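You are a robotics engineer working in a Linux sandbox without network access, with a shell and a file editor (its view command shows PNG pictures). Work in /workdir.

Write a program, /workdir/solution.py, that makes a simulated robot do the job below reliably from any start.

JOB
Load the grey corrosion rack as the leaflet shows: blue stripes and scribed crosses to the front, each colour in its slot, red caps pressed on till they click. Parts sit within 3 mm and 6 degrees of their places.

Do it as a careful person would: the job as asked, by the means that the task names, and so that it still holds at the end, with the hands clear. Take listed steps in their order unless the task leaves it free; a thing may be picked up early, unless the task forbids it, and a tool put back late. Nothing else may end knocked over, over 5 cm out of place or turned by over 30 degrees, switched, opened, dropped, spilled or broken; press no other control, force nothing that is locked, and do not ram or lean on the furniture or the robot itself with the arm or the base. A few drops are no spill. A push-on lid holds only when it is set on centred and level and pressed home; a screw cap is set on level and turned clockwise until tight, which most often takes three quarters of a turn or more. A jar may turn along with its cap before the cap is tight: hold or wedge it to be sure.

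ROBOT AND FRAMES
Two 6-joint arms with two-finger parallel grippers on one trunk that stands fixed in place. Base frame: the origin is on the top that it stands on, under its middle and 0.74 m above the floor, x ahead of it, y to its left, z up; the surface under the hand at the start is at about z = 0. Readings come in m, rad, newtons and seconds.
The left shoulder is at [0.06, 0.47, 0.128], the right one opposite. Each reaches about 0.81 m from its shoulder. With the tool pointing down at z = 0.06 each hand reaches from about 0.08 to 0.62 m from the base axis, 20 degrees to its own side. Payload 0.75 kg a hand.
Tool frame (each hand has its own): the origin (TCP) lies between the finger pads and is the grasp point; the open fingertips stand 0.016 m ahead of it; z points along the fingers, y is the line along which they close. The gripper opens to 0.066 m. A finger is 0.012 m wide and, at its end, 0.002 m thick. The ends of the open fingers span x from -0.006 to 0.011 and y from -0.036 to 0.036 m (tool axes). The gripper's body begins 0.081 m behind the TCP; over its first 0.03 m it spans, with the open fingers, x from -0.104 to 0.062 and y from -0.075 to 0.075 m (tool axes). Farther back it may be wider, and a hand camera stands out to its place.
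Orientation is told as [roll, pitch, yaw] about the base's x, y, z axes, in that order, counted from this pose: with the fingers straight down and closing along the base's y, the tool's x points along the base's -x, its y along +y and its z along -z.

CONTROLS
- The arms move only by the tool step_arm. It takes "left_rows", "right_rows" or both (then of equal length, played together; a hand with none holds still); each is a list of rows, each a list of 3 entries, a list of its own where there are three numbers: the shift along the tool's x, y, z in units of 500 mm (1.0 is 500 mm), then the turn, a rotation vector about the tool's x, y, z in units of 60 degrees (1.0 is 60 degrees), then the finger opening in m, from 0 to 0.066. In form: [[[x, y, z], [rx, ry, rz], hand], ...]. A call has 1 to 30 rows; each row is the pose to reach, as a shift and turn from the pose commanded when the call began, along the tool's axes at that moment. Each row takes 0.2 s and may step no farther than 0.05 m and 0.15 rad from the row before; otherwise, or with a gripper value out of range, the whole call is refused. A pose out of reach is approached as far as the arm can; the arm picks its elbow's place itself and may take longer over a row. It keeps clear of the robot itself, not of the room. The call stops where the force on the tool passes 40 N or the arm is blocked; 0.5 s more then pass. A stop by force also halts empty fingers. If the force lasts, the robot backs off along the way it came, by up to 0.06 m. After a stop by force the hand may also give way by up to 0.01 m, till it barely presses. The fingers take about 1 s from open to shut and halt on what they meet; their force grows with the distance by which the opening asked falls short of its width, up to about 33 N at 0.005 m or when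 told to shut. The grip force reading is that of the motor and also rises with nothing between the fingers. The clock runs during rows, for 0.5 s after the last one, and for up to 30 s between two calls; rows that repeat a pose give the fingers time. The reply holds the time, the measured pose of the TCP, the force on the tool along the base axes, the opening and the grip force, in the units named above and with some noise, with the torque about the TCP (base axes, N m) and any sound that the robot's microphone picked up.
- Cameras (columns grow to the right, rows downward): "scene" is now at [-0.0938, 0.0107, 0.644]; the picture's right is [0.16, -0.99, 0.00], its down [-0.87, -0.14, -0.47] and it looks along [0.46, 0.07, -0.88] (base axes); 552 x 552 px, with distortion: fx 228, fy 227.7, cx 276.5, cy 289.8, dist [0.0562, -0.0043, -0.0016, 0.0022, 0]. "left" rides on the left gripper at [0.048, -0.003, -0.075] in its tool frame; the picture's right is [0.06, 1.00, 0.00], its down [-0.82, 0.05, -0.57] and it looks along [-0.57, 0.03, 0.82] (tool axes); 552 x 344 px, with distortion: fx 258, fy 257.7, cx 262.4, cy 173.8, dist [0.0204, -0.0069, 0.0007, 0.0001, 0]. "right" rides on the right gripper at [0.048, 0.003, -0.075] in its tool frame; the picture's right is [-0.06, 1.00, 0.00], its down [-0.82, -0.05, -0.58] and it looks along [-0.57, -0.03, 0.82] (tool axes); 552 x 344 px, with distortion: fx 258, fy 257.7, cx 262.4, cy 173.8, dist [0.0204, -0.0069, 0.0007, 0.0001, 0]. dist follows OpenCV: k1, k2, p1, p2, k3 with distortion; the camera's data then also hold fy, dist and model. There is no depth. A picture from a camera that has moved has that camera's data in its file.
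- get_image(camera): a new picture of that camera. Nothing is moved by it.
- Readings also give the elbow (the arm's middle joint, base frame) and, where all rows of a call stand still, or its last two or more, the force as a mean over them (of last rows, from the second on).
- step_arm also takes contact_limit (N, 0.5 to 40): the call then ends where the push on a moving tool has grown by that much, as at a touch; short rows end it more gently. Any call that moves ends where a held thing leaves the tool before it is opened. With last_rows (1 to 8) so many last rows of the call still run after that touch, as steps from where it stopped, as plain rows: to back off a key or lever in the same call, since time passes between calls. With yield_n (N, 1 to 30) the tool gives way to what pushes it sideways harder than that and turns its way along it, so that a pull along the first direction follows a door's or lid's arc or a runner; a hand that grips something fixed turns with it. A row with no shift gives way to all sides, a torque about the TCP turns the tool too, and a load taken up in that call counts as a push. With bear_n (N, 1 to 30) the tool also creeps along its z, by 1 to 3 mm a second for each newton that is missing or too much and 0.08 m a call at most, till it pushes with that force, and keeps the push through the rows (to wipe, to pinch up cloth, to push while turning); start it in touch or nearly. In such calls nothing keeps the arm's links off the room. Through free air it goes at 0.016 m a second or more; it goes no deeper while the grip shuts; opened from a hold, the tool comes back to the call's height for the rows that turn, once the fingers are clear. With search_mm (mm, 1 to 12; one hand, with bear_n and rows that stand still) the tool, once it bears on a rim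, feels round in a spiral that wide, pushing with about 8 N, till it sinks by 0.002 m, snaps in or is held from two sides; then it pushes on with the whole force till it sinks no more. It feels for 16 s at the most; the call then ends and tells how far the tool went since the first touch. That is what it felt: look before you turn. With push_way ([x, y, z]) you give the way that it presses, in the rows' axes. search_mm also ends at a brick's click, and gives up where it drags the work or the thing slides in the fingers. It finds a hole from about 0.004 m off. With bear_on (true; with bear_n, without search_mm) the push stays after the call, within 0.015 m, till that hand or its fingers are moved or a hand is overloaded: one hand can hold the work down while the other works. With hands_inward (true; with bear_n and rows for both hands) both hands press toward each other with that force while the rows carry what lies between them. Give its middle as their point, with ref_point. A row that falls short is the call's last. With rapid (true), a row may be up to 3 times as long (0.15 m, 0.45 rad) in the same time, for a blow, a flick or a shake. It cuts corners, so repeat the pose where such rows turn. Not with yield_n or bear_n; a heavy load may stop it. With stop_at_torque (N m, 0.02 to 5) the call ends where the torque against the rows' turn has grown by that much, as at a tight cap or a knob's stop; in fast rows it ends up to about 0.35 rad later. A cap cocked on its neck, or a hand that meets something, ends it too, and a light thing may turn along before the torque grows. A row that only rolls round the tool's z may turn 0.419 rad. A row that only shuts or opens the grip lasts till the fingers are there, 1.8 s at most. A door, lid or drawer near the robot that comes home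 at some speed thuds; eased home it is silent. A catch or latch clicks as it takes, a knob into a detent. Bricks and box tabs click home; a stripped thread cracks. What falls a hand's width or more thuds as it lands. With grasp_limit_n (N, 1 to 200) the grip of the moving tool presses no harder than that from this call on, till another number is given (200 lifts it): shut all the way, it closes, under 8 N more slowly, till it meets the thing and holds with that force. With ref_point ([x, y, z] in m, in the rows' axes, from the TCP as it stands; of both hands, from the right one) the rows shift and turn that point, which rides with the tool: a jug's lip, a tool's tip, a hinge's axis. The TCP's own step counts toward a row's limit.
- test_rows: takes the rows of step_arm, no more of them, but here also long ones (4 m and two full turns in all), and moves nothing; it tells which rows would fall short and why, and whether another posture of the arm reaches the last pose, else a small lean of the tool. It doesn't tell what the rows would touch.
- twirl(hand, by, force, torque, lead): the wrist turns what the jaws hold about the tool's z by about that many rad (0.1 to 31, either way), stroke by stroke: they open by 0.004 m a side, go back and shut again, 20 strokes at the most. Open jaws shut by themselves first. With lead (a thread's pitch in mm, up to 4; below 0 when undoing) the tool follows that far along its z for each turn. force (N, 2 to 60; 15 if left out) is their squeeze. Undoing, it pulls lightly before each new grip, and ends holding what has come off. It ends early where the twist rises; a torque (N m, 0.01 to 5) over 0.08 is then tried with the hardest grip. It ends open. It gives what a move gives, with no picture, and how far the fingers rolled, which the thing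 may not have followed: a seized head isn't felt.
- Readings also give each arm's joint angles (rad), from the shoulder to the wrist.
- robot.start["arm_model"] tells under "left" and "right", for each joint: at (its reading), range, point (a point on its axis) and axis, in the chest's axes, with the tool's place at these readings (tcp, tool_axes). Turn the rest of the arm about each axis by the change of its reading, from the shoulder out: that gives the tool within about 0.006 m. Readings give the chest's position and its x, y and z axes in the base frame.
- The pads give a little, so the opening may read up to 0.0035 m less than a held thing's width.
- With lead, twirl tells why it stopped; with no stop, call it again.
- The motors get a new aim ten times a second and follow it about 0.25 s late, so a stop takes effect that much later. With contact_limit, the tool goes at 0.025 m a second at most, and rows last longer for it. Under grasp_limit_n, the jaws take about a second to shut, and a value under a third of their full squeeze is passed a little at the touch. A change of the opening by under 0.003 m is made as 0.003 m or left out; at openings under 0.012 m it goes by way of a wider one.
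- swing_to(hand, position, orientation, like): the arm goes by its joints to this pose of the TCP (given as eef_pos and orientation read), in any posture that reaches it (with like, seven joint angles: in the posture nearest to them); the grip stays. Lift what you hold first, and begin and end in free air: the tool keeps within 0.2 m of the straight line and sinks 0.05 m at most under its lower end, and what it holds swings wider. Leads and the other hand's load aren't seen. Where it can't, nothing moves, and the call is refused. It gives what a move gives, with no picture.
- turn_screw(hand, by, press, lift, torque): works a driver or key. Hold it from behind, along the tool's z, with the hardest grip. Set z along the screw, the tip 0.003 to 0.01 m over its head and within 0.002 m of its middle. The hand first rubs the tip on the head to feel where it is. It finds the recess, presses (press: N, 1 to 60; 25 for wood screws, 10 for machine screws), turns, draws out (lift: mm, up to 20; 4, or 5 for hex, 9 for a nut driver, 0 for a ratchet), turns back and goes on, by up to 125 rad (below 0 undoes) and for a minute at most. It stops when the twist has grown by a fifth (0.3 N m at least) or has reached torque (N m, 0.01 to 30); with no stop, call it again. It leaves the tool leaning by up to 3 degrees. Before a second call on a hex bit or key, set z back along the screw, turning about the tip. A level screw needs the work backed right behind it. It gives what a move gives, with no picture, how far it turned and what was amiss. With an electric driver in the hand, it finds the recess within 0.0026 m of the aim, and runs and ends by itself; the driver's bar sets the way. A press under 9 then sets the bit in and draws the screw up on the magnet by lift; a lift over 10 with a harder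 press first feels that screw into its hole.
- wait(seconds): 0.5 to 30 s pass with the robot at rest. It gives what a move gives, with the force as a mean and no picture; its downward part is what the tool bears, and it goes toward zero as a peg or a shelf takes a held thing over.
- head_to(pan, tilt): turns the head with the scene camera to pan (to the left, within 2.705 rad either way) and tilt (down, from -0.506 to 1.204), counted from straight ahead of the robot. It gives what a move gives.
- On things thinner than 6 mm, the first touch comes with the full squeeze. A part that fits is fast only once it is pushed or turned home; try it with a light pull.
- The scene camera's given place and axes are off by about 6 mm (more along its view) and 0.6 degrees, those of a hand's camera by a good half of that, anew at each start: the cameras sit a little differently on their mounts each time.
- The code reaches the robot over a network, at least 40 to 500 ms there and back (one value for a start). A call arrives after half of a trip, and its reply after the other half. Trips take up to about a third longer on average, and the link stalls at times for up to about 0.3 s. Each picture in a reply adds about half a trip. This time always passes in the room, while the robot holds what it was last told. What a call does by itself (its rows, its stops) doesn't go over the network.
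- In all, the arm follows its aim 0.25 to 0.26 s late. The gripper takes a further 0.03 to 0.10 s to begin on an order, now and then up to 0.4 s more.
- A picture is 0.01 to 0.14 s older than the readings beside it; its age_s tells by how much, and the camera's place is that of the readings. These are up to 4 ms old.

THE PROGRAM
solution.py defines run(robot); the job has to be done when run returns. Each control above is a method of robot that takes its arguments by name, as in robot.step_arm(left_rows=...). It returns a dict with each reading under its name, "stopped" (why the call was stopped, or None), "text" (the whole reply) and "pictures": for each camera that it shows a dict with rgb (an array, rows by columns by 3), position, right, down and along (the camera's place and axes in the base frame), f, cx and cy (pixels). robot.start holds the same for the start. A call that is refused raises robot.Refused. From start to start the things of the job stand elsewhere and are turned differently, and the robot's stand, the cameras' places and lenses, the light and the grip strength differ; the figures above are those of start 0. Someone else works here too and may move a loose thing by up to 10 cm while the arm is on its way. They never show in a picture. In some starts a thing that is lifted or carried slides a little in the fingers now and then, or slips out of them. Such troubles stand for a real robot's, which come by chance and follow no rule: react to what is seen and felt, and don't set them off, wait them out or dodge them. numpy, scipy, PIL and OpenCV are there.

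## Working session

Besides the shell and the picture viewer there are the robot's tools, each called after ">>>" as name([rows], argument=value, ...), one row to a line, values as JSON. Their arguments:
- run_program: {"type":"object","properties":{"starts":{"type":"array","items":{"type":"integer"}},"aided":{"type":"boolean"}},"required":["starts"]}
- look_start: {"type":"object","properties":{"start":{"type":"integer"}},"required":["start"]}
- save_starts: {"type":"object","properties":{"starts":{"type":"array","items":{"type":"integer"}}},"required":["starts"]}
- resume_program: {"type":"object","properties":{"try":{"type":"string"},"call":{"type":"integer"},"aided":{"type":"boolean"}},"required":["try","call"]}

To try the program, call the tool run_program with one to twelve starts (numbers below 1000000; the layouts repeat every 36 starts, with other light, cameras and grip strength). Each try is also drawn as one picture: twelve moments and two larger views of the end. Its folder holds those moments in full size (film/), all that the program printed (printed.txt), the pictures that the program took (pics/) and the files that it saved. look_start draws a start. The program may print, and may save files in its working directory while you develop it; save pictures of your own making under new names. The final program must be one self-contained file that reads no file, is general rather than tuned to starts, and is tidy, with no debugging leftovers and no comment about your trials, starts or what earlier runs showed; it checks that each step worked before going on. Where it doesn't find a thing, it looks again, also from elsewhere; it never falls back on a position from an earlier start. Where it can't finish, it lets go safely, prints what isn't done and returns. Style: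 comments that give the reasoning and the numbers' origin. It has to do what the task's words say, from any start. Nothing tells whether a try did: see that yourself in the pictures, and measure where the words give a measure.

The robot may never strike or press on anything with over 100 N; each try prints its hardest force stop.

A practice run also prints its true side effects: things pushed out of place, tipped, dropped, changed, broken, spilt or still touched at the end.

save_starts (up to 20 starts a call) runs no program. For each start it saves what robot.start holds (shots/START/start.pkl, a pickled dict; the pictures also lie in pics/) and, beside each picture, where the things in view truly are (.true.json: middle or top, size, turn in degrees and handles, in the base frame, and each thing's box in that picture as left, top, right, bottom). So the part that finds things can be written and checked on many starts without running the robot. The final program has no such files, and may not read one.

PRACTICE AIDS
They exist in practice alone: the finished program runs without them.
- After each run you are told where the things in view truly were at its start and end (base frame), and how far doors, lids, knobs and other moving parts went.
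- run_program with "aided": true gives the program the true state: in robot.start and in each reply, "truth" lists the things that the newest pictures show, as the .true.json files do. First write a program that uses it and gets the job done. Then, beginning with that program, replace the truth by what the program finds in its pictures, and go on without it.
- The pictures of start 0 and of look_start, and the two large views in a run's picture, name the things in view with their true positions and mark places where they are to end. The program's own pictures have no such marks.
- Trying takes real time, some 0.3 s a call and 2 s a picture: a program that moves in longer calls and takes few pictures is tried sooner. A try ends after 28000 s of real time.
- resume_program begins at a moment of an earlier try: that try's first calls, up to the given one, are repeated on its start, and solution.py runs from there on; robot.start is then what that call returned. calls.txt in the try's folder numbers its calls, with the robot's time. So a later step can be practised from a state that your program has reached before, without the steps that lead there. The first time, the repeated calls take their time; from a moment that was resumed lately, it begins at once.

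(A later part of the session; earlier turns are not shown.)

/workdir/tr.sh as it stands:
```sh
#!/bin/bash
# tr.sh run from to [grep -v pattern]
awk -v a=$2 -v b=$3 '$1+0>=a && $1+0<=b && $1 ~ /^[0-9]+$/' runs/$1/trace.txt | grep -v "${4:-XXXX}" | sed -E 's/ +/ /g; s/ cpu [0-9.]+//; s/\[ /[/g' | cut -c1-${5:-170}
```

View /workdir/v/a.png

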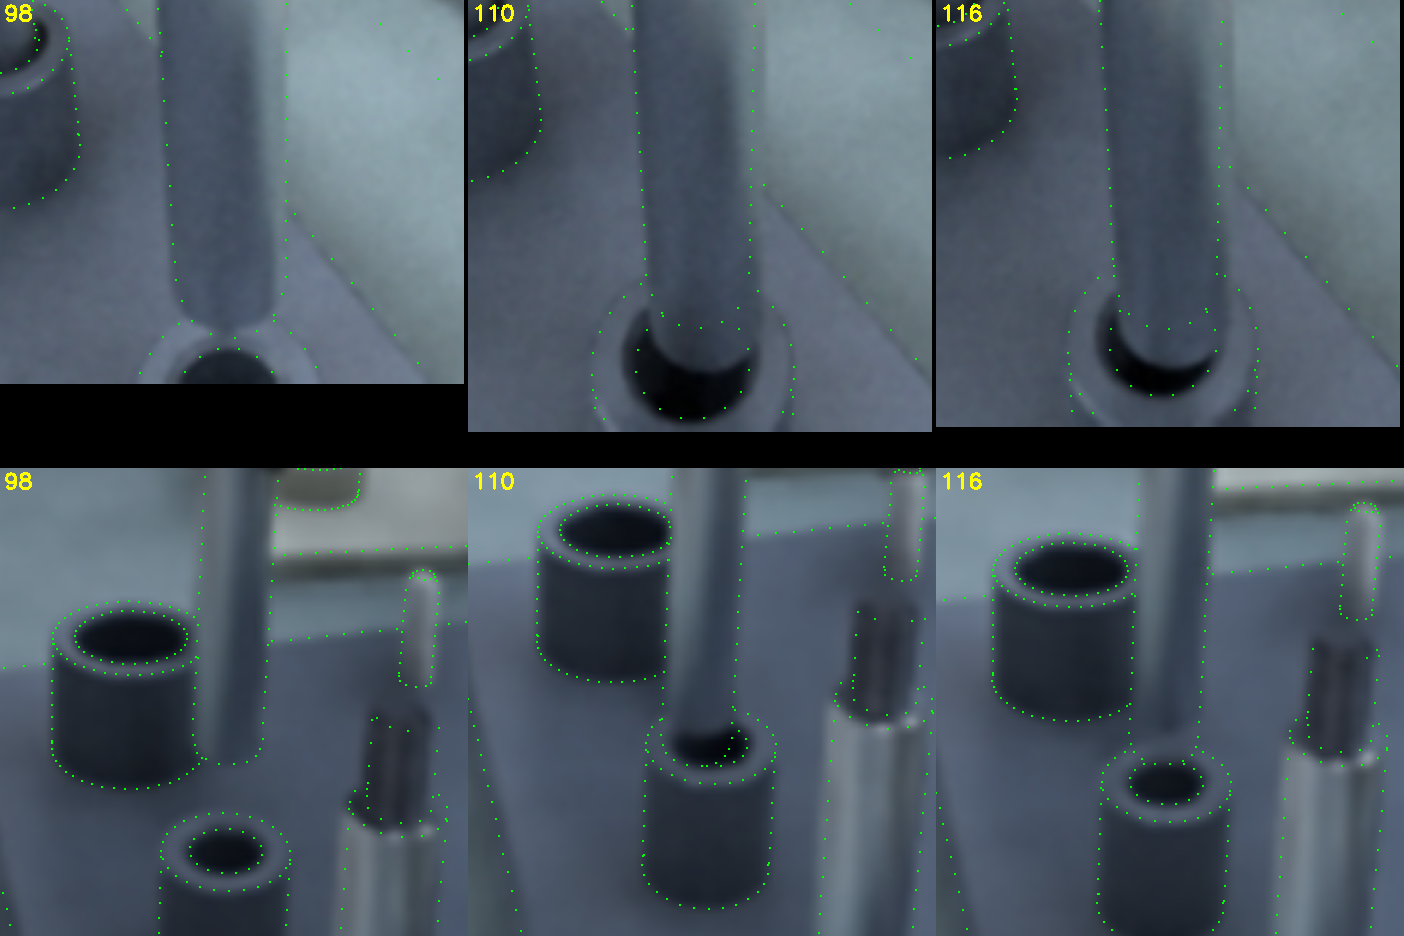

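```bash
cd /workdir && ./tr.sh 017_start0 588 650 'fit rack\|measure_held\|fit bar\|fit stand' | head -44; grep -n "MOVE.*panel\|PRINT" runs/017_start1/trace.txt | sed -E 's/ +/ /g; s/ q .*//; s/cost.*slant/s/' | cut -d: -f2- | head -24
```

```text
 588 1206 recognise red panel 0.66 [337.8 122.2 24. ] [-1. 0. 0.]
 588 1206 fit red panel 1v 0.55 [0.1 2.4 -0. 0. -0. -1.2]
 588 1206 inspect red panel -> True
 588 1206 try_guesses red panel -> True
 588 1206 track_down red panel -> True
 588 1206 relocate -> None
 588 1206 choose 
 588 1206 MOVE left black panel [293. 464. 14.] -> [345. 65. 28.] cost 0.2 (g0.0 pick 0.1 put 0.1) slant 0 cam high open 28 depth 15 q [-0.1 -0.3 2.4 0.1 1. 1.2] [-0.9 0.
 590 1214 fingers 28 -> 28.0
 592 1218 fit black panel 1v 0.84 [0.2 -0. -0. -0.1 -0.3 0.9]
 592 1218 look_again black panel -> True
 593 1220 line [0. -0.3 -0.8] 3mrad gap 28.0 ~
 594 1223 line [-0.2 0.7 -0.6] 4mrad gap 28.0 
 595 1225 fingers 0 -> 1.0
 596 1227 line [0.2 0.3 -1.9] 5mrad gap 1.0 ~
 599 1232 fit black panel 2v 0.66 [1.6 0.1 3.1 -0.2 -0.1 -0.2]
 600 1236 line [0. 1.1 -2.8] 5mrad gap 1.0 
 601 1238 line [0.5 0.6 -2.2] 3mrad gap 1.0 
 602 1241 line [-0.2 -0. -1.3] 3mrad gap 1.0 
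 603 1243 line [-0.7 0.6 -2.3] 4mrad gap 1.0 
 605 1243 fit black panel 2v 0.57 [-0.2 0.2 -0.9 0.3 -0.5 0.2]
 607 1248 fingers 28 -> 28.0
 608 1250 line [0.4 1.1 -0.5] 2mrad gap 28.0 ~
 610 1250 fit black panel 2v 0.56 [2.1 -0.5 3.1 1.9 -2.3 0.1]
 610 1250 verify black panel -> the black panel is not home in its seat
 610 1250 PRINT panel: the black panel is not home in its seat
 610 1250 RECOVER
 610 1250 choose 
 610 1250 MOVE left black panel [271. 520. 14.] -> [345. 65. 27.] cost 0.3 (g0.0 pick 0.1 put 0.2) slant 0 cam high open 28 depth 15 q [0.2 -0.3 2.4 0.1 1. 1.4] [-0.9 0.7
 612 1256 fingers 28 -> 28.0
 614 1261 fit black panel 1v 0.84 [0.3 0.5 0. -0.2 -0.3 0.5]
 614 1261 look_again black panel -> True
 615 1264 line [0.3 0.7 -1.1] 6mrad gap 28.0 ~
 616 1266 line [1.1 0.5 -1.1] 4mrad gap 28.0 
 617 1268 line [1.1 0.5 -0.4] 4mrad gap 28.0 
 618 1270 fingers 0 -> 1.0
 619 1272 line [-0.2 0.6 -1.8] 7mrad gap 1.0 ~
 622 1278 fit black panel 2v 0.75 [0.7 -0.1 -0.8 0. -0.1 0.1]
 623 1282 line [-1.5 -0.9 -2.1] 5mrad gap 1.0 
 624 1284 line [-1.5 -0.8 0.2] 3mrad gap 1.0 
 625 1286 line [-1.5 -1.4 -0.4] 6mrad gap 1.0 
 626 1287 line [-1.9 -0.9 0.1] 4mrad gap 1.0 
 627 1289 line [-1.2 -1.6 -0.3] 4mrad gap 1.0 
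 628 1292 line [1.3 -1. 9.4] 19mrad gap 1.0 
 332 538 PRINT panel: the stand is not where it was
 399 696 MOVE left red panel [139. 180. 14.] -> [353. -91. 27.] s 30 cam low open 28 depth 7
 424 730 PRINT panel: the red panel is not in its seat
 447 770 MOVE left red panel [138. 241. 14.] -> [353. -92. 28.] s 30 cam low open 28 depth 7
 497 840 PRINT panel: the red panel does not go into its seat
 498 841 MOVE left red panel [355. -93. 50.] -> [353. -92. 28.] s 34 cam low open 28 depth 7
 539 894 PRINT panel: the red panel does not go into its seat
 540 895 MOVE left red panel [356. -96. 50.] -> [353. -92. 28.] s 38 cam low open 28 depth 10
 586 956 PRINT panel: the red panel does not go into its seat
 587 958 MOVE left red panel [356. -94. 49.] -> [353. -92. 28.] s 43 cam low open 28 depth 10
 629 1014 PRINT panel: the red panel does not go into its seat
 630 1015 MOVE left red panel [357. -95. 51.] -> [287. -93. 28.] s 47 cam low open 28 depth 15
 665 1057 MOVE left black panel [204. 241. 14.] -> [352. -32. 28.] s 20 cam low open 28 depth 15
 668 1061 PRINT panel: the black panel lies otherwise than it seemed
 668 1061 MOVE left black panel [204. 250. 14.] -> [352. -32. 28.] s 30 cam low open 28 depth 15
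 679 1076 PRINT panel: the black panel has slid in the fingers
 680 1078 MOVE left black panel [359. -49. 65.] -> [353. -32. 28.] s 24 cam low open 28 depth 15
 692 1092 PRINT panel: the black panel has slid in the fingers
 693 1093 MOVE left black panel [362. -33. 52.] -> [287. -32. 28.] s 30 cam low open 28 depth 15
 707 1116 PRINT panel: the black panel is not home in its seat
 707 1116 MOVE right green panel [136. 137. 14.] -> [351. 32. 29.] s 20 cam low open 16 depth 7
 719 1138 PRINT panel: the green panel has slid in the fingers
 720 1140 MOVE right green panel [344. 40. 45.] -> [286. 29. 28.] s 21 cam low open 16 depth 15
```

```bash
cd /workdir && wc -l src/* && cat src/p1* src/p2*
```

```text
      0 src/__pycache__
    169 src/p1_geometry.py
    156 src/p2_arm.py
    358 src/p3_things.py
    244 src/p4_vision.py
    152 src/p5_find.py
    270 src/p6_plan.py
    409 src/p7_bench.py
    233 src/p8_job.py
    167 src/p9_job.py
   2158 totalwc: src/__pycache__: Is a directory
```

```bash
cd /workdir && cat src/p3* src/p4*
```

```text
from p2_arm import *


# ----------------------------------------------------------------------------------------------
# Models of the things. All sizes were measured in close-up pictures and are written in mm.
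# A thing's frame: z up from its foot, x to its rear, y to its left.
# ----------------------------------------------------------------------------------------------

class Shape:
    """Boxes and upright cones, with points sampled along the edges that show in a picture."""

    def __init__(self, step=3):
        self.step = step
        self.points, self.tangents = np.zeros((0, 3)), np.zeros((0, 3))
        self.boxes, self.cones = [], []

    def _add(self, points, tangents):
        self.points = np.vstack([self.points, points * MM])
        self.tangents = np.vstack([self.tangents, tangents])
        return self

    def line(self, a, b):
        a, b = np.array(a, float), np.array(b, float)
        n = max(1, round(np.linalg.norm(b - a) / self.step))
        return self._add(a + (np.arange(n)[:, None] + 0.5) / n * (b - a), [unit(b - a)] * n)

    def rectangle(self, x0, x1, y0, y1, z):
        corners = [(x0, y0, z), (x1, y0, z), (x1, y1, z), (x0, y1, z)]
        for k in range(4):
            self.line(corners[k - 1], corners[k])
        return self

    def ring(self, x, y, z, r):
        a = np.linspace(0, 2 * np.pi, int(np.clip(2.5 * r, 10, 48)), endpoint=False)
        c, s = np.cos(a), np.sin(a)
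        return self._add(np.c_[x + r * c, y + r * s, z + 0 * a], np.c_[-s, c, 0 * a])

    def box(self, x0, x1, y0, y1, z0, z1, edges=True):
        self.boxes.append(np.array([[x0, y0, z0], [x1, y1, z1]]) * MM)
        if edges:
            self.rectangle(x0, x1, y0, y1, z0).rectangle(x0, x1, y0, y1, z1)
            for x in (x0, x1):
                for y in (y0, y1):
                    self.line((x, y, z0), (x, y, z1))
        return self

    def cone(self, x, y, z0, r0, z1, r1=None):
        self.cones.append(np.array([x, y, z0, r0, z1, r0 if r1 is None else r1]) * MM)
        return self

    def socket(self, x, y, z0, z1, outer, inner):
        self.cone(x, y, z0, outer, z1).ring(x, y, z0, outer)
        return self.ring(x, y, z1, outer).ring(x, y, z1, inner)

    def finish(self):
        """Work out the corner points of each solid, and a ball round them all."""
        a = np.linspace(0, 2 * np.pi, 16, endpoint=False)
        self.hulls = [np.array(np.meshgrid(*box.T)).reshape(3, -1).T for box in self.boxes]
        for x, y, z0, r0, z1, r1 in self.cones:
            self.hulls.append(np.vstack([np.c_[x + r * np.cos(a), y + r * np.sin(a), z + 0 * a]
                                         for r, z in ((r0, z0), (r1, z1))]))
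        self.corners = np.vstack(self.hulls)
        self.middle = (self.corners.min(0) + self.corners.max(0)) / 2
        self.radius = np.linalg.norm(self.corners - self.middle, axis=1).max()
        return self

    def surface(self, step):
        """Points spread over the faces, at most `step` apart."""
        spread = lambda a, b: np.linspace(a, b, int(np.ceil(abs(b - a) / step)) + 1)
        found = []
        for low, high in self.boxes:
            grid = np.array(list(product(*map(spread, low, high))))
            found.append(grid[((grid == low) | (grid == high)).any(1)])
        for x, y, z0, r0, z1, r1 in self.cones:
            for z in spread(z0, z1):
                r = np.interp(z, (z0, z1), (r0, r1))
                a = spread(0, 2 * np.pi * r)[1:] / r
                found.append(np.c_[x + r * np.cos(a), y + r * np.sin(a), z + 0 * a])
        return np.vstack(found)

    def edges(self, eye):
        """The fixed edges and the cones' outlines as seen from eye."""
        points, tangents = [self.points], [self.tangents]
        for x, y, z0, r0, z1, r1 in self.cones:
            way = eye[:2] - (x, y)
            cosine = (r0 + (r1 - r0) * (eye[2] - z0) / (z1 - z0)) / (np.hypot(*way) + 1e-9)
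            n = round((z1 - z0) / (3 * MM))
            if abs(cosine) < 1 and n > 0:
                for a in np.arctan2(way[1], way[0]) + np.arccos(cosine) * np.array([1, -1]):
                    low = np.array([x + r0 * np.cos(a), y + r0 * np.sin(a), z0])
                    high = np.array([x + r1 * np.cos(a), y + r1 * np.sin(a), z1])
                    points.append(low + (np.arange(n)[:, None] + 0.5) / n * (high - low))
                    tangents.append([unit(high - low)] * n)
        return np.vstack(points), np.vstack(tangents)

    def hides(self, points, eye, skin=0.3 * MM):
        """Which points lie behind a solid. The skin lets a solid's own edges show."""
        ray = eye - points
        ray[np.abs(ray) < 1e-9] = 1e-9
        hidden = np.zeros(len(points), bool)
        for low, high in self.boxes:
            a, b = (low + skin - points) / ray, (high - skin - points) / ray
            hidden |= np.minimum(a, b).max(1).clip(0) < np.maximum(a, b).min(1).clip(None, 1)
        for x, y, z0, r0, z1, r1 in self.cones:
            a, b = (z0 + skin - points[:, 2]) / ray[:, 2], (z1 - skin - points[:, 2]) / ray[:, 2]
            t0, t1 = np.minimum(a, b).clip(0), np.maximum(a, b).clip(None, 1)
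            slope, off = (r1 - r0) / (z1 - z0), points[:, :2] - (x, y)
            r, dr = r0 - skin + slope * (points[:, 2] - z0), slope * ray[:, 2]
            A, B = (ray[:, :2] ** 2).sum(1) - dr * dr, (off * ray[:, :2]).sum(1) - r * dr
            t = np.array([t0, t1, np.clip(-B / (A + 1e-15), t0, t1)])
            hidden |= (t0 < t1) & (((A * t + 2 * B) * t).min(0) + (off ** 2).sum(1) < r * r)
        return hidden

    def distance(self, points):
        """Distance of each point from the nearest solid, below 0 inside."""
        beyond = [np.maximum(low - points, points - high) for low, high in self.boxes]
        for x, y, z0, r0, z1, r1 in self.cones:
            z, slope = points[:, 2], (r1 - r0) / (z1 - z0)
            out = np.hypot(points[:, 0] - x, points[:, 1] - y) - r0 - slope * (z.clip(z0, z1) - z0)
            beyond.append(np.stack([out / np.hypot(1, slope), z0 - z, z - z1], 1))
        beyond = np.array(beyond)
        return (np.sqrt((beyond.clip(0) ** 2).sum(2)) + beyond.max(2).clip(None, 0)).min(0)


RACK_TOP, TRAY_TOP = 23, 10
ROD_SEATS = [(70.2, 35), (70.2, -35)]
TUBE_SEATS = [(70.2, 112), (70.2, -112)]
REAR_BAR_X, FRONT_BAR_X, PEG_Y = -5.8, -71.8, 127
SLOT_Y = [90, 30, -30, -90]                                    # from the left, on bars and stand
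TRAY_TUBES = [(82, 48), (82, -48)]
TRAY_RODS = [(-80, -25), (-80, -74.5)]
STAND_ROWS = [32, -32]


def rack_shape():
    shape = Shape(5).box(-104.8, 104.8, -155, 155, 0, RACK_TOP - 1, edges=False)
    shape.rectangle(-104.8, 104.8, -155, 155, RACK_TOP - 0.8)       # middle of the 2 mm chamfer
    for x in (REAR_BAR_X, FRONT_BAR_X):
        for y in (PEG_Y, -PEG_Y):
            shape.cone(x, y, RACK_TOP, 4, 48.8).cone(x, y, 48.8, 4, 51.8, 2.7)
            shape.ring(x, y, RACK_TOP + 0.3, 4).ring(x, y, 51.8, 2.7)
    for x, y in ROD_SEATS:
        shape.socket(x, y, RACK_TOP + 0.3, 48.7, 11.35, 6.4)
    for x, y in TUBE_SEATS:
        shape.socket(x, y, RACK_TOP + 0.3, 50.8, 17.2, 12.4)
    return shape


def tray_shape():
    shape = Shape(5).box(-114, 114, -99, 99, 0, TRAY_TOP, edges=False)
    shape.rectangle(-114, 114, -99, 99, TRAY_TOP)
    for x, y in TRAY_TUBES:
        shape.socket(x, y, TRAY_TOP, 24.6, 18, 14)
    for x, y in TRAY_RODS:
        shape.socket(x, y, TRAY_TOP, 27.4, 11.5, 8.2)
    for y in (48, -48):
        shape.socket(0, y, TRAY_TOP, 35, 10, 5.2)
    return shape


def stand_shape():
    shape = Shape(6).box(-50, 50, -124, 124, 0, 8)
    for x in STAND_ROWS:
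        shape.box(x - 15.5, x + 15.5, -124, 124, 8, 30)
    return shape


def bar_shape():
    shape = Shape(4).box(-14.6, 15.4, -138, 138, 0, 22, edges=False)
    shape.rectangle(-14.6, 15.4, -138, 138, 22).ring(0, PEG_Y, 22, 4.5).ring(0, -PEG_Y, 22, 4.5)
    for y in SLOT_Y:
        shape.rectangle(-0.6, 5.0, y - 26, y + 26, 22)
    return shape


def panel_shape():
    return Shape().box(-1, 1, -25, 25, 0, 75)


def rod_shape():
    shape = Shape().cone(0, 0, 0, 5, 1.2, 6).cone(0, 0, 1.2, 6, 81).cone(0, 0, 81, 4, 94)
    return shape.ring(0, 0, 0.6, 5.6).ring(0, 0, 80.5, 6).ring(0, 0, 81, 4).ring(0, 0, 93.6, 3.7)


def cap_shape():
    shape = Shape().cone(0, 0, 0, 7.4, 16.5).cone(0, 0, 16.5, 7.4, 20, 4.8)
    return shape.ring(0, 0, 0, 7.4).ring(0, 0, 0, 4.6).ring(0, 0, 16.5, 7.4).ring(0, 0, 20, 4.8)


def tube_shape():
    shape = Shape().cone(0, 0, 0, 11, 1.2, 12).cone(0, 0, 1.2, 12, 100)
    return shape.ring(0, 0, 0.6, 11.6).ring(0, 0, 100, 12).ring(0, 0, 100, 9.6)


def funnel_shape():
    shape = Shape().cone(0, 0, 0, 4, 30).cone(0, 0, 30, 4, 62, 27).cone(0, 0, 62, 27, 72)
    return shape.ring(0, 0, 0, 4).ring(0, 0, 62, 27).ring(0, 0, 72, 27).ring(0, 0, 72, 25)


def leaflet_shape():
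    return Shape(10).box(0, 8, -208, 208, 0, 315, edges=False).line((0, -208, 0), (0, 208, 0)) \
        .line((0, -208, 0), (0, -208, 315)).line((0, 208, 0), (0, 208, 315)) \
        .line((0, -208, 315), (0, 208, 315))


STANDING = np.eye(4)


def lying(tilt, height):
    """Resting pose of a thing that has fallen over towards +x; its foot is at that height."""
    return pose(rot_y(tilt * DEG), (0, 0, height * MM))


class Kind:
    def __init__(self, name, shape, colour, rests=(STANDING,), turned=False, swivel=180):
        self.name, self.shape, self.colour = name, shape.finish(), colour
        self.rests = rests          # the poses in which it can rest on a flat top
        self.skin = shape.surface(max(shape.radius / 14, 7 * MM))
        self.turned = turned        # the same all round its z axis
        self.swivel = swivel        # how far it may be turned from facing the robot, degrees


RACK = Kind("rack", rack_shape(), "grey", swivel=45)
TRAY = Kind("tray", tray_shape(), "cream", swivel=80)
STAND = Kind("stand", stand_shape(), "wood or panel", swivel=80)
LEAFLET = Kind("leaflet", leaflet_shape(), "white", [lying(30, 7)], swivel=45)
BAR = Kind("bar", bar_shape(), "white")
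ROD = Kind("rod", rod_shape(), None, [STANDING, lying(90, 6)], turned=True)
CAP = Kind("cap", cap_shape(), "red", [STANDING, lying(90, 7.4)], turned=True)
TUBE = Kind("tube", tube_shape(), None, [STANDING, lying(90, 12)], turned=True)
FUNNEL = Kind("funnel", funnel_shape(), "orange", [STANDING, lying(69.6, 3.75)], turned=True)
PANEL = Kind("panel", panel_shape(), "panel", [lying(90, 1), lying(-90, 1)])


class Thing:
    """A thing rests on the table, or moves with its carrier: another thing, or an arm."""

    def __init__(self, kind, T, carrier=None, colour=None):
        self.kind, self.shape, self.colour = kind, kind.shape, colour or kind.colour
        self.carrier, self.local = carrier, T
        self.seat = None
        self.doubt = 0.0            # how far its place may be off
        self.clicked = False
        self.failures = []          # arms and grasps with which a move of it went wrong

    @property
    def T(self):
        return self.local if self.carrier is None else self.carrier.T @ self.local

    @T.setter
    def T(self, T):
        self.local = T if self.carrier is None else inv(self.carrier.T) @ T

    @property
    def middle(self):
        return apply(self.T, self.shape.middle)

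    def put(self, T, carrier=None, seat=None):
        self.carrier, self.seat = carrier, seat
        self.T = T

    def __str__(self):
        return f"{self.colour} panel" if self.kind is PANEL else self.kind.name


# A pose of a thing relative to its carrier, how deep it is stuck in there, and a cost for using it.
Place = namedtuple("Place", "local depth cost", defaults=[0.0])


class Seat:
    """Where a thing of some kind belongs. It is let go at one of the entries and ends at `home`."""

    def __init__(self, kind, carrier, local, depth, colour=None, entries=None):
        self.kind, self.carrier, self.colour = kind, carrier, colour or kind.colour
        self.home = Place(local, depth * MM)
        self.entries = entries or [self.home]

    def pose(self, local=None):
        base = STANDING if self.carrier is None else self.carrier.T
        return base @ (self.home.local if local is None else local)


def socket(kind, carrier, xy, floor, rim):
    return Seat(kind, carrier, at(xy[0] * MM, xy[1] * MM, floor * MM), rim - floor)


def cap_seat(rod):
    """The cap slides 12 mm down the rod's tip freely; the last millimetre is the click."""
    return Seat(CAP, rod, at(z=81 * MM), 13, entries=[Place(at(z=82 * MM), 12 * MM)])


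def funnel_seat(tube):
    """The cone is as wide as the tube's bore 37.8 mm above the end of the spout."""
    return Seat(FUNNEL, tube, at(z=62.2 * MM), 37.8)


def slot(bar, y, colour):
    """A slot leans back by 15 degrees and is 18 mm deep. A panel that leans less goes in only
    part of the way and slides home when it is let go; this gives the hand more room."""
    def leaning(lean, depth):
        return pose(rot_y(lean * DEG), (2.2 * MM, y * MM, 22 * MM)) @ at(z=-depth * MM)
    entries = [Place(leaning(lean, depth), depth * MM, cost)
               for lean, depth, cost in ((13, 15, 0), (7, 10, 0.7), (0, 6.5, 1.5))]
    return Seat(PANEL, bar, leaning(15, 18), 18, colour, entries)


# The robot's own parts, measured by looking at one hand with the other's camera.
# Cross-sections of a finger in the tool frame: z, x from, x to, inner and outer face (from the pad).
FINGER = np.array([(16, -1.5, 8.5, 0, 2), (0, -7, 13, 0, 8.5), (-20, -16, 16.5, 2.5, 20),
                   (-42, -26, 27, 4, 25), (-55, -25, 24, 4, 25), (-72, -18, 18, 4, 25)])
PAD_MIDDLE_X, FINGERTIP_Z = 3.5 * MM, 16 * MM


def finger_shape(side):
    shape, levels = Shape(), [16, 13, 9, 4, -2, -8, -14, -21, -28, -35, -56, -72]
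    for high, low in zip(levels, levels[1:]):
        x0, x1, y0, y1 = (np.interp((high + low) / 2, FINGER[::-1, 0], c) for c in FINGER[::-1, 1:].T)
        shape.box(x0, x1, *sorted((side * y0, side * y1)), low, high, edges=False)
    return shape


def hand_shape():
    shape = Shape().cone(0, 0, -235, 40, -130)                  # wrist
    for box in ((-18, 18, -75, 75, -95, -72),                   # rail
                (-35, 20, -30, 30, -130, -95),                  # motor
                (-104, -35, -22, 22, -137, -97),                # unused camera on its bracket
                (20, 62, -22, 22, -92, -72)):                   # the hand's camera
        shape.box(*box, edges=False)
    return shape


def mount_shape():
    """The arms' bases and the head's pole."""
    shape = Shape().cone(40, 0, 0, 60, 100).box(-150, 50, -30, 30, 100, 350, edges=False)
    for y in (470, -470):
        shape.cone(60, y, 0, 110, 25).cone(60, y, 25, 75, 165)
    return shape


FINGERS = {side: Kind("finger", finger_shape(side), "black") for side in (1, -1)}
HAND = Kind("hand", hand_shape(), "black")
FOREARM_LINK = Kind("forearm", Shape().cone(0, 0, -30, 35, 300), "black")
UPPER_LINK = Kind("upper arm", Shape().cone(30, 0, 0, 55, 300), "black")
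MOUNTS = Kind("mounts", mount_shape(), "black")


def arm_parts(arm, q, gap):
    """The kind and pose of each part of the arm, from the fingers back."""
    T = arm.true_pose(q)
    points, turn = chain(arm.hand, q)[1], rot_z(q[0])
    return [(FINGERS[side], T @ at(y=side * gap / 2)) for side in FINGERS] + [
        (HAND, T), (FOREARM_LINK, pose(turn @ rot_y(q[1] + q[2]), points[2])),
        (UPPER_LINK, pose(turn @ rot_y(q[1]), points[0]))]


def body(arm, q=None):
    """The arm as a list of things, to stand in the other arm's way or view."""
    return [Thing(kind, T) for kind, T in arm_parts(arm, arm.q if q is None else q, arm.gap)]
from p3_things import *


# ----------------------------------------------------------------------------------------------
# Pictures: colours, and fitting the models' edges to them
# ----------------------------------------------------------------------------------------------

PANEL_COLOURS = ("red", "yellow", "green", "black")


def ramp(x, low, high):
    return np.clip((x - low) / (high - low), 0, 1)


class View:
    def __init__(self, picture):
        self.height, self.width = picture["rgb"].shape[:2]
        self.focal = np.array([picture["f"], picture.get("fy", picture["f"])])
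        self.centre = np.array([picture["cx"], picture["cy"]])
        self.distortion = np.array(picture.get("dist", np.zeros(5)), float)
        U, _, V = np.linalg.svd(np.c_[picture["right"], picture["down"], picture["along"]])
        self.T = pose(U @ V, picture["position"])
        self.rgb = cv2.GaussianBlur(picture["rgb"].astype(np.float32), (0, 0), 0.7)
        self.dx = cv2.Sobel(self.rgb, -1, 1, 0, scale=1 / 8)
        self.dy = cv2.Sobel(self.rgb, -1, 0, 1, scale=1 / 8)
        self.free = np.ones((self.height, self.width), bool)
        self.colours, self.layers = {}, {}
        self.limbs = []             # parts of the other arm, which may hide things
        self.mount = None           # a hand camera's nominal place in the tool frame

    @property
    def eye(self):
        return self.T[:3, 3]

    def pixels(self, points):
        """Pixels of points given in the camera's frame."""
        x, y = np.clip(points[:, :2] / points[:, 2:].clip(1e-3), -2, 2).T
        k1, k2, p1, p2, k3 = self.distortion
        r = x * x + y * y
        gain = 1 + r * (k1 + r * (k2 + r * k3))
        return np.stack([x * gain + 2 * p1 * x * y + p2 * (r + 2 * x * x),
                         y * gain + 2 * p2 * x * y + p1 * (r + 2 * y * y)], 1) * self.focal + self.centre

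    def project(self, points):
        return self.pixels(apply(inv(self.T), np.reshape(points, (-1, 3))))

    def rays(self, uv):
        K = np.array([[self.focal[0], 0, self.centre[0]], [0, self.focal[1], self.centre[1]], UP])
        xy = cv2.undistortPoints(np.array(uv, float).reshape(-1, 1, 2), K, self.distortion)[:, 0]
        return np.c_[xy, np.ones(len(xy))] @ self.T[:3, :3].T

    def on_level(self, uv, z):
        """Where the pixels' rays meet the level z."""
        rays = self.rays(uv)
        return self.eye + rays * (z - self.eye[2]) / rays[:, 2:].clip(None, -1e-3)

    def lookup(self, image, uv):
        u, v = np.round(uv[..., 0]).astype(int), np.round(uv[..., 1]).astype(int)
        return image[v.clip(0, self.height - 1), u.clip(0, self.width - 1)]

    def sees(self, uv, border=2):
        inside = (uv >= border) & (uv < (self.width - 1 - border, self.height - 1 - border))
        return inside.all(-1) & self.lookup(self.free, uv)

    def paint(self, hulls, grow=0):
        """Mask of the convex bodies with these corner points."""
        mask = np.zeros((self.height, self.width), np.uint8)
        for corners in hulls:
            points = apply(inv(self.T), corners)
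            if points[:, 2].max() > 0.01:
                outline = cv2.convexHull(np.round(self.pixels(points) * 8).astype(np.int32))
                cv2.fillConvexPoly(mask, outline, 1, shift=3)
        if grow:
            mask = cv2.dilate(mask, cv2.getStructuringElement(cv2.MORPH_ELLIPSE, (2 * grow + 1,) * 2))
        return mask > 0

    def covered_by(self, things, grow=0):
        return self.paint([apply(t.T, hull) for t in things for hull in t.shape.hulls], grow)

    def without(self, things):
        """This picture with the things blanked out."""
        view = copy(self)
        view.free, view.layers = self.free & ~self.covered_by(things, 1), {}
        return view

    def mask_fingers(self, tcp, gap, grow):
        hulls = []
        for side in (1, -1):
            sections = [[(x, side * (gap / 2 + y), s[0]) for x in s[1:3] for y in s[3:5]]
                        for s in FINGER * MM]
            hulls += [apply(tcp, a + b) for a, b in zip(sections, sections[1:])]
        self.free = ~self.paint(hulls, grow)

    def set_colours(self, table):
        """Colours are judged as ratios to the table's, which takes out cast and exposure.
        The bounds lie between the clusters that the things' pixels form in these ratios."""
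        r, g, b = np.moveaxis(np.log((self.rgb + 4) / (table + 4)), -1, 0).astype(np.float32)
        u, v, light = r - g, g - b, np.log((self.rgb.sum(-1) + 12) / (table.sum() + 12))
        c = self.colours
        c["red"] = ramp(u, 0.25, 0.65) * ramp(0.45 * u - v, -0.1, 0.05)
        c["orange"] = ramp(u - 0.2 * v, 0.27, 0.4) * ramp(v - 0.45 * u, 0, 0.15) * ramp(u + v, 0.7, 1.1)
        c["yellow"] = ramp(v, 0.5, 0.9) * ramp(-u, -0.5, -0.38)
        c["green"] = ramp(-u, 0.15, 0.45) * ramp(v, 0, 0.15)
        c["blue"] = ramp(-v, 0.22, 0.4)
        c["black"] = ramp(-light, 0.8, 1.2) * ramp(-np.hypot(u, v), -0.35, -0.2)
        c["grey"] = ramp(-v, 0.025, 0.07) * ramp(-light, 0.08, 0.25) * ramp(light, -1.5, -1.2)
        c["cream"] = ramp(u + v, 0.06, 0.12) * ramp(-u - v, -0.4, -0.3) * ramp(light, -0.3, -0.1)
        c["white"] = ramp(light, -0.1, 0.4)
        c["bright"] = ramp(light, 0.12, 0.28)
        c["panel"] = np.max([c[name] for name in PANEL_COLOURS], 0)
        c["wood or panel"] = np.maximum(c["panel"], ramp(u + v, 0.2, 0.4) * ramp(-light, 0.2, 0.5))

    def edges_of(self, thing, others):
        """The thing's edge points that show: in the base frame, as pixels, and their normals."""
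        T = thing.T
        points, tangents = thing.shape.edges(apply(inv(T), self.eye))
        points, tangents = apply(T, points), tangents @ T[:3, :3].T
        uv = self.project(points)
        shown = self.sees(uv) & ((points - self.eye) @ self.T[:3, 2] > 0.02)
        way = thing.middle - self.eye
        reach = thing.shape.radius / np.linalg.norm(way)
        for other in {thing, *others, *self.limbs}:
            to_other = other.middle - self.eye
            if angle(way, to_other) < 1.5 * (reach + other.shape.radius / np.linalg.norm(to_other)):
                back = inv(other.T)
                shown[shown] = ~other.shape.hides(apply(back, points[shown]), apply(back, self.eye))
        along = self.project(points[shown] + tangents[shown] * 1e-4) - uv[shown]
        along /= np.linalg.norm(along, axis=1, keepdims=True) + 1e-12
        return points[shown], uv[shown], along[:, ::-1] * (1, -1)

    def unexplained(self, things):
        """Mask of the sharp edges that none of the things accounts for."""
        flat = [t for t in things if t.kind in (RACK, TRAY)]
        known = self.covered_by([t for t in things + self.limbs if t not in flat], 3).astype(np.uint8)
        for thing in flat:
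            for spot in self.edges_of(thing, things)[1]:
                cv2.circle(known, tuple(spot.astype(int).tolist()), 5, 1, -1)
        sharp = (np.sqrt((self.dx ** 2 + self.dy ** 2).mean(-1)) > 5) & (known == 0)
        return cv2.morphologyEx(sharp.astype(np.uint8), cv2.MORPH_CLOSE, np.ones((5, 5))) > 0

    def match(self, uv, normals, reach):
        """For each edge point: how far along its normal the picture's edge lies, and a weight."""
        offsets = np.arange(-reach - 1, reach + 1.01, 0.5)
        spots = uv[:, None] + offsets[:, None] * normals[:, None]
        slope = 0
        for k in (-1, 0, 1):
            grid = (spots + k * normals[:, None, ::-1] * (1, -1)).astype(np.float32)
            for image, n in ((self.dx, normals[:, None, :1]), (self.dy, normals[:, None, 1:])):
                slope = slope + cv2.remap(image, grid, None, cv2.INTER_LINEAR) * n / 3
        slope = np.sqrt((slope ** 2).mean(-1)) * self.sees(spots, 1)
        before, mid, after = slope[:, :-2], slope[:, 1:-1], slope[:, 2:]
        peak = (mid >= before) & (mid > after) & (before > 0) & (after > 0)
        best = (peak * mid / (mid + 6) * np.exp(-(offsets[1:-1] / reach) ** 2)).argmax(1)
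        peak, a, b, c = (x[np.arange(len(best)), best] for x in (peak, before, mid, after))
        miss = offsets[best + 1] + 0.25 * (a - c) / np.minimum(a - 2 * b + c, -1e-6)
        # The grain gives slopes of up to about 1.5 grey levels a pixel.
        return miss * peak, peak * (b > 1.5) * b * b / (b * b + 9)

    def evidence(self, colour, blur):
        """Four images for correlation: edge direction (doubled angle) and the colour's slope."""
        if (colour, blur) not in self.layers:
            power = (self.dx ** 2 + self.dy ** 2).mean(-1) + 1e-6
            weight = 1 / ((np.sqrt(power) + 3) * np.sqrt(power))
            layers = [(self.dx ** 2 - self.dy ** 2).mean(-1) * weight,
                      (2 * self.dx * self.dy).mean(-1) * weight]
            for order in ((1, 0), (0, 1)):
                layers.append(cv2.Sobel(self.colours[colour], cv2.CV_32F, *order, scale=3 / 8)
                              if colour else 0 * weight)
            image = np.dstack(layers).astype(np.float32) * self.free[..., None]
            self.layers[colour, blur] = cv2.GaussianBlur(image, (0, 0), blur) * np.float32(blur ** 0.5)
        return self.layers[colour, blur]

    def best_shift(self, group, others, reach):
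        """The shift in the picture that lays the group's edges best on it, and a score."""
        found = [self.edges_of(thing, others) for thing in group]
        uv, normals = np.vstack([f[1] for f in found]), np.vstack([f[2] for f in found])
        if len(uv) < 8:
            return 0.0, np.zeros(2)
        # On the outline, the thing's colour has to grow towards the inside.
        mask = self.covered_by(group).astype(np.float32)
        inward = self.lookup(mask, uv + 2 * normals) - self.lookup(mask, uv - 2 * normals)
        nx, ny = normals.T
        spots = np.round(uv).astype(int)
        low, size = spots.min(0), np.ptp(spots, axis=0) + 1
        kernel = np.zeros((size[1], size[0], 4), np.float32)
        np.add.at(kernel, tuple((spots - low).T[::-1]),
                  np.c_[nx * nx - ny * ny, 2 * nx * ny, inward * nx, inward * ny] / (len(uv) + 10))
        image = self.evidence(group[0].colour, int(1 + size.max() / 130))
        image = cv2.copyMakeBorder(image, *[reach] * 4, cv2.BORDER_CONSTANT)
        window = image[low[1]:low[1] + size[1] + 2 * reach, low[0]:low[0] + size[0] + 2 * reach]
        _, score, _, spot = cv2.minMaxLoc(cv2.matchTemplate(window, kernel, cv2.TM_CCORR))
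        return score, np.array(spot, float) - reach


def search(view, group, others, reach, yaws=(0,)):
    """Slide and turn the group's first thing on its level to where it fits the picture best."""
    thing = group[0]
    start, middle = thing.T, thing.middle
    pixels = int(np.clip(reach * view.focal[0] / np.linalg.norm(middle - view.eye), 3, 120))
    results = []
    for yaw in yaws:
        thing.T = at(*middle, yaw) @ at(*-middle) @ start
        score, shift = view.best_shift(group, others, pixels)
        step = view.on_level(view.project(middle) + shift, middle[2])[0] - middle
        results.append((score, shifted(thing.T, step)))
    score, thing.T = max(results, key=lambda result: result[0])
    return score


def fit(views, group, others, frame, spread, reaches=(4, 3, 2, 1.5, 1.5), expected=None):
    """Move the group's first thing till the edges lie on those in the pictures (Gauss-Newton,
    with outliers weighted down). It is expected at `expected`, give or take `spread` in the axes
    of `frame`. Returns the share of the edge points that were found, and the information matrix."""
    thing = group[0]
    expected = thing.T if expected is None else expected
    x = difference(frame, thing.T @ inv(expected) @ frame)
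    prior = np.diag(1 / np.array(spread) ** 2)
    share, information = 0.0, prior * 0
    for reach in reaches:
        rows, misses, weights = [], [], []
        for view in views:
            for member in group:
                points, uv, normals = view.edges_of(member, others)
                if len(points):
                    miss, weight = view.match(uv, normals, reach)
                    moves = [nudged(frame, step) @ inv(frame) for step in np.eye(6) * 1e-5]
                    rows.append(np.array([((view.project(apply(move, points)) - uv) * normals).sum(1)
                                          for move in moves]).T / 1e-5)
                    misses.append(miss)
                    weights.append(weight)
        if not rows:
            return 0.0, prior * 0
        J, miss, weight = np.vstack(rows), np.concatenate(misses), np.concatenate(weights)
        step = np.zeros(6)
        for k in range(5):
            scale = max(reach / (2 + k), 0.5)
            # Neighbouring points share their errors, so each counts for less than one.
            w = 0.3 * weight / (1 + ((miss - J @ step) / scale) ** 2) ** 2 / scale ** 2
            information = J.T @ (J * w[:, None])
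            step = np.linalg.solve(information + prior, J.T @ (w * miss) - prior @ x)
        x += step
        thing.T = nudged(frame, x) @ inv(frame) @ expected
        share = ((weight > 0.25) & (np.abs(miss - J @ step) < 1)).sum() / (len(miss) + 5)
    return share, information
```

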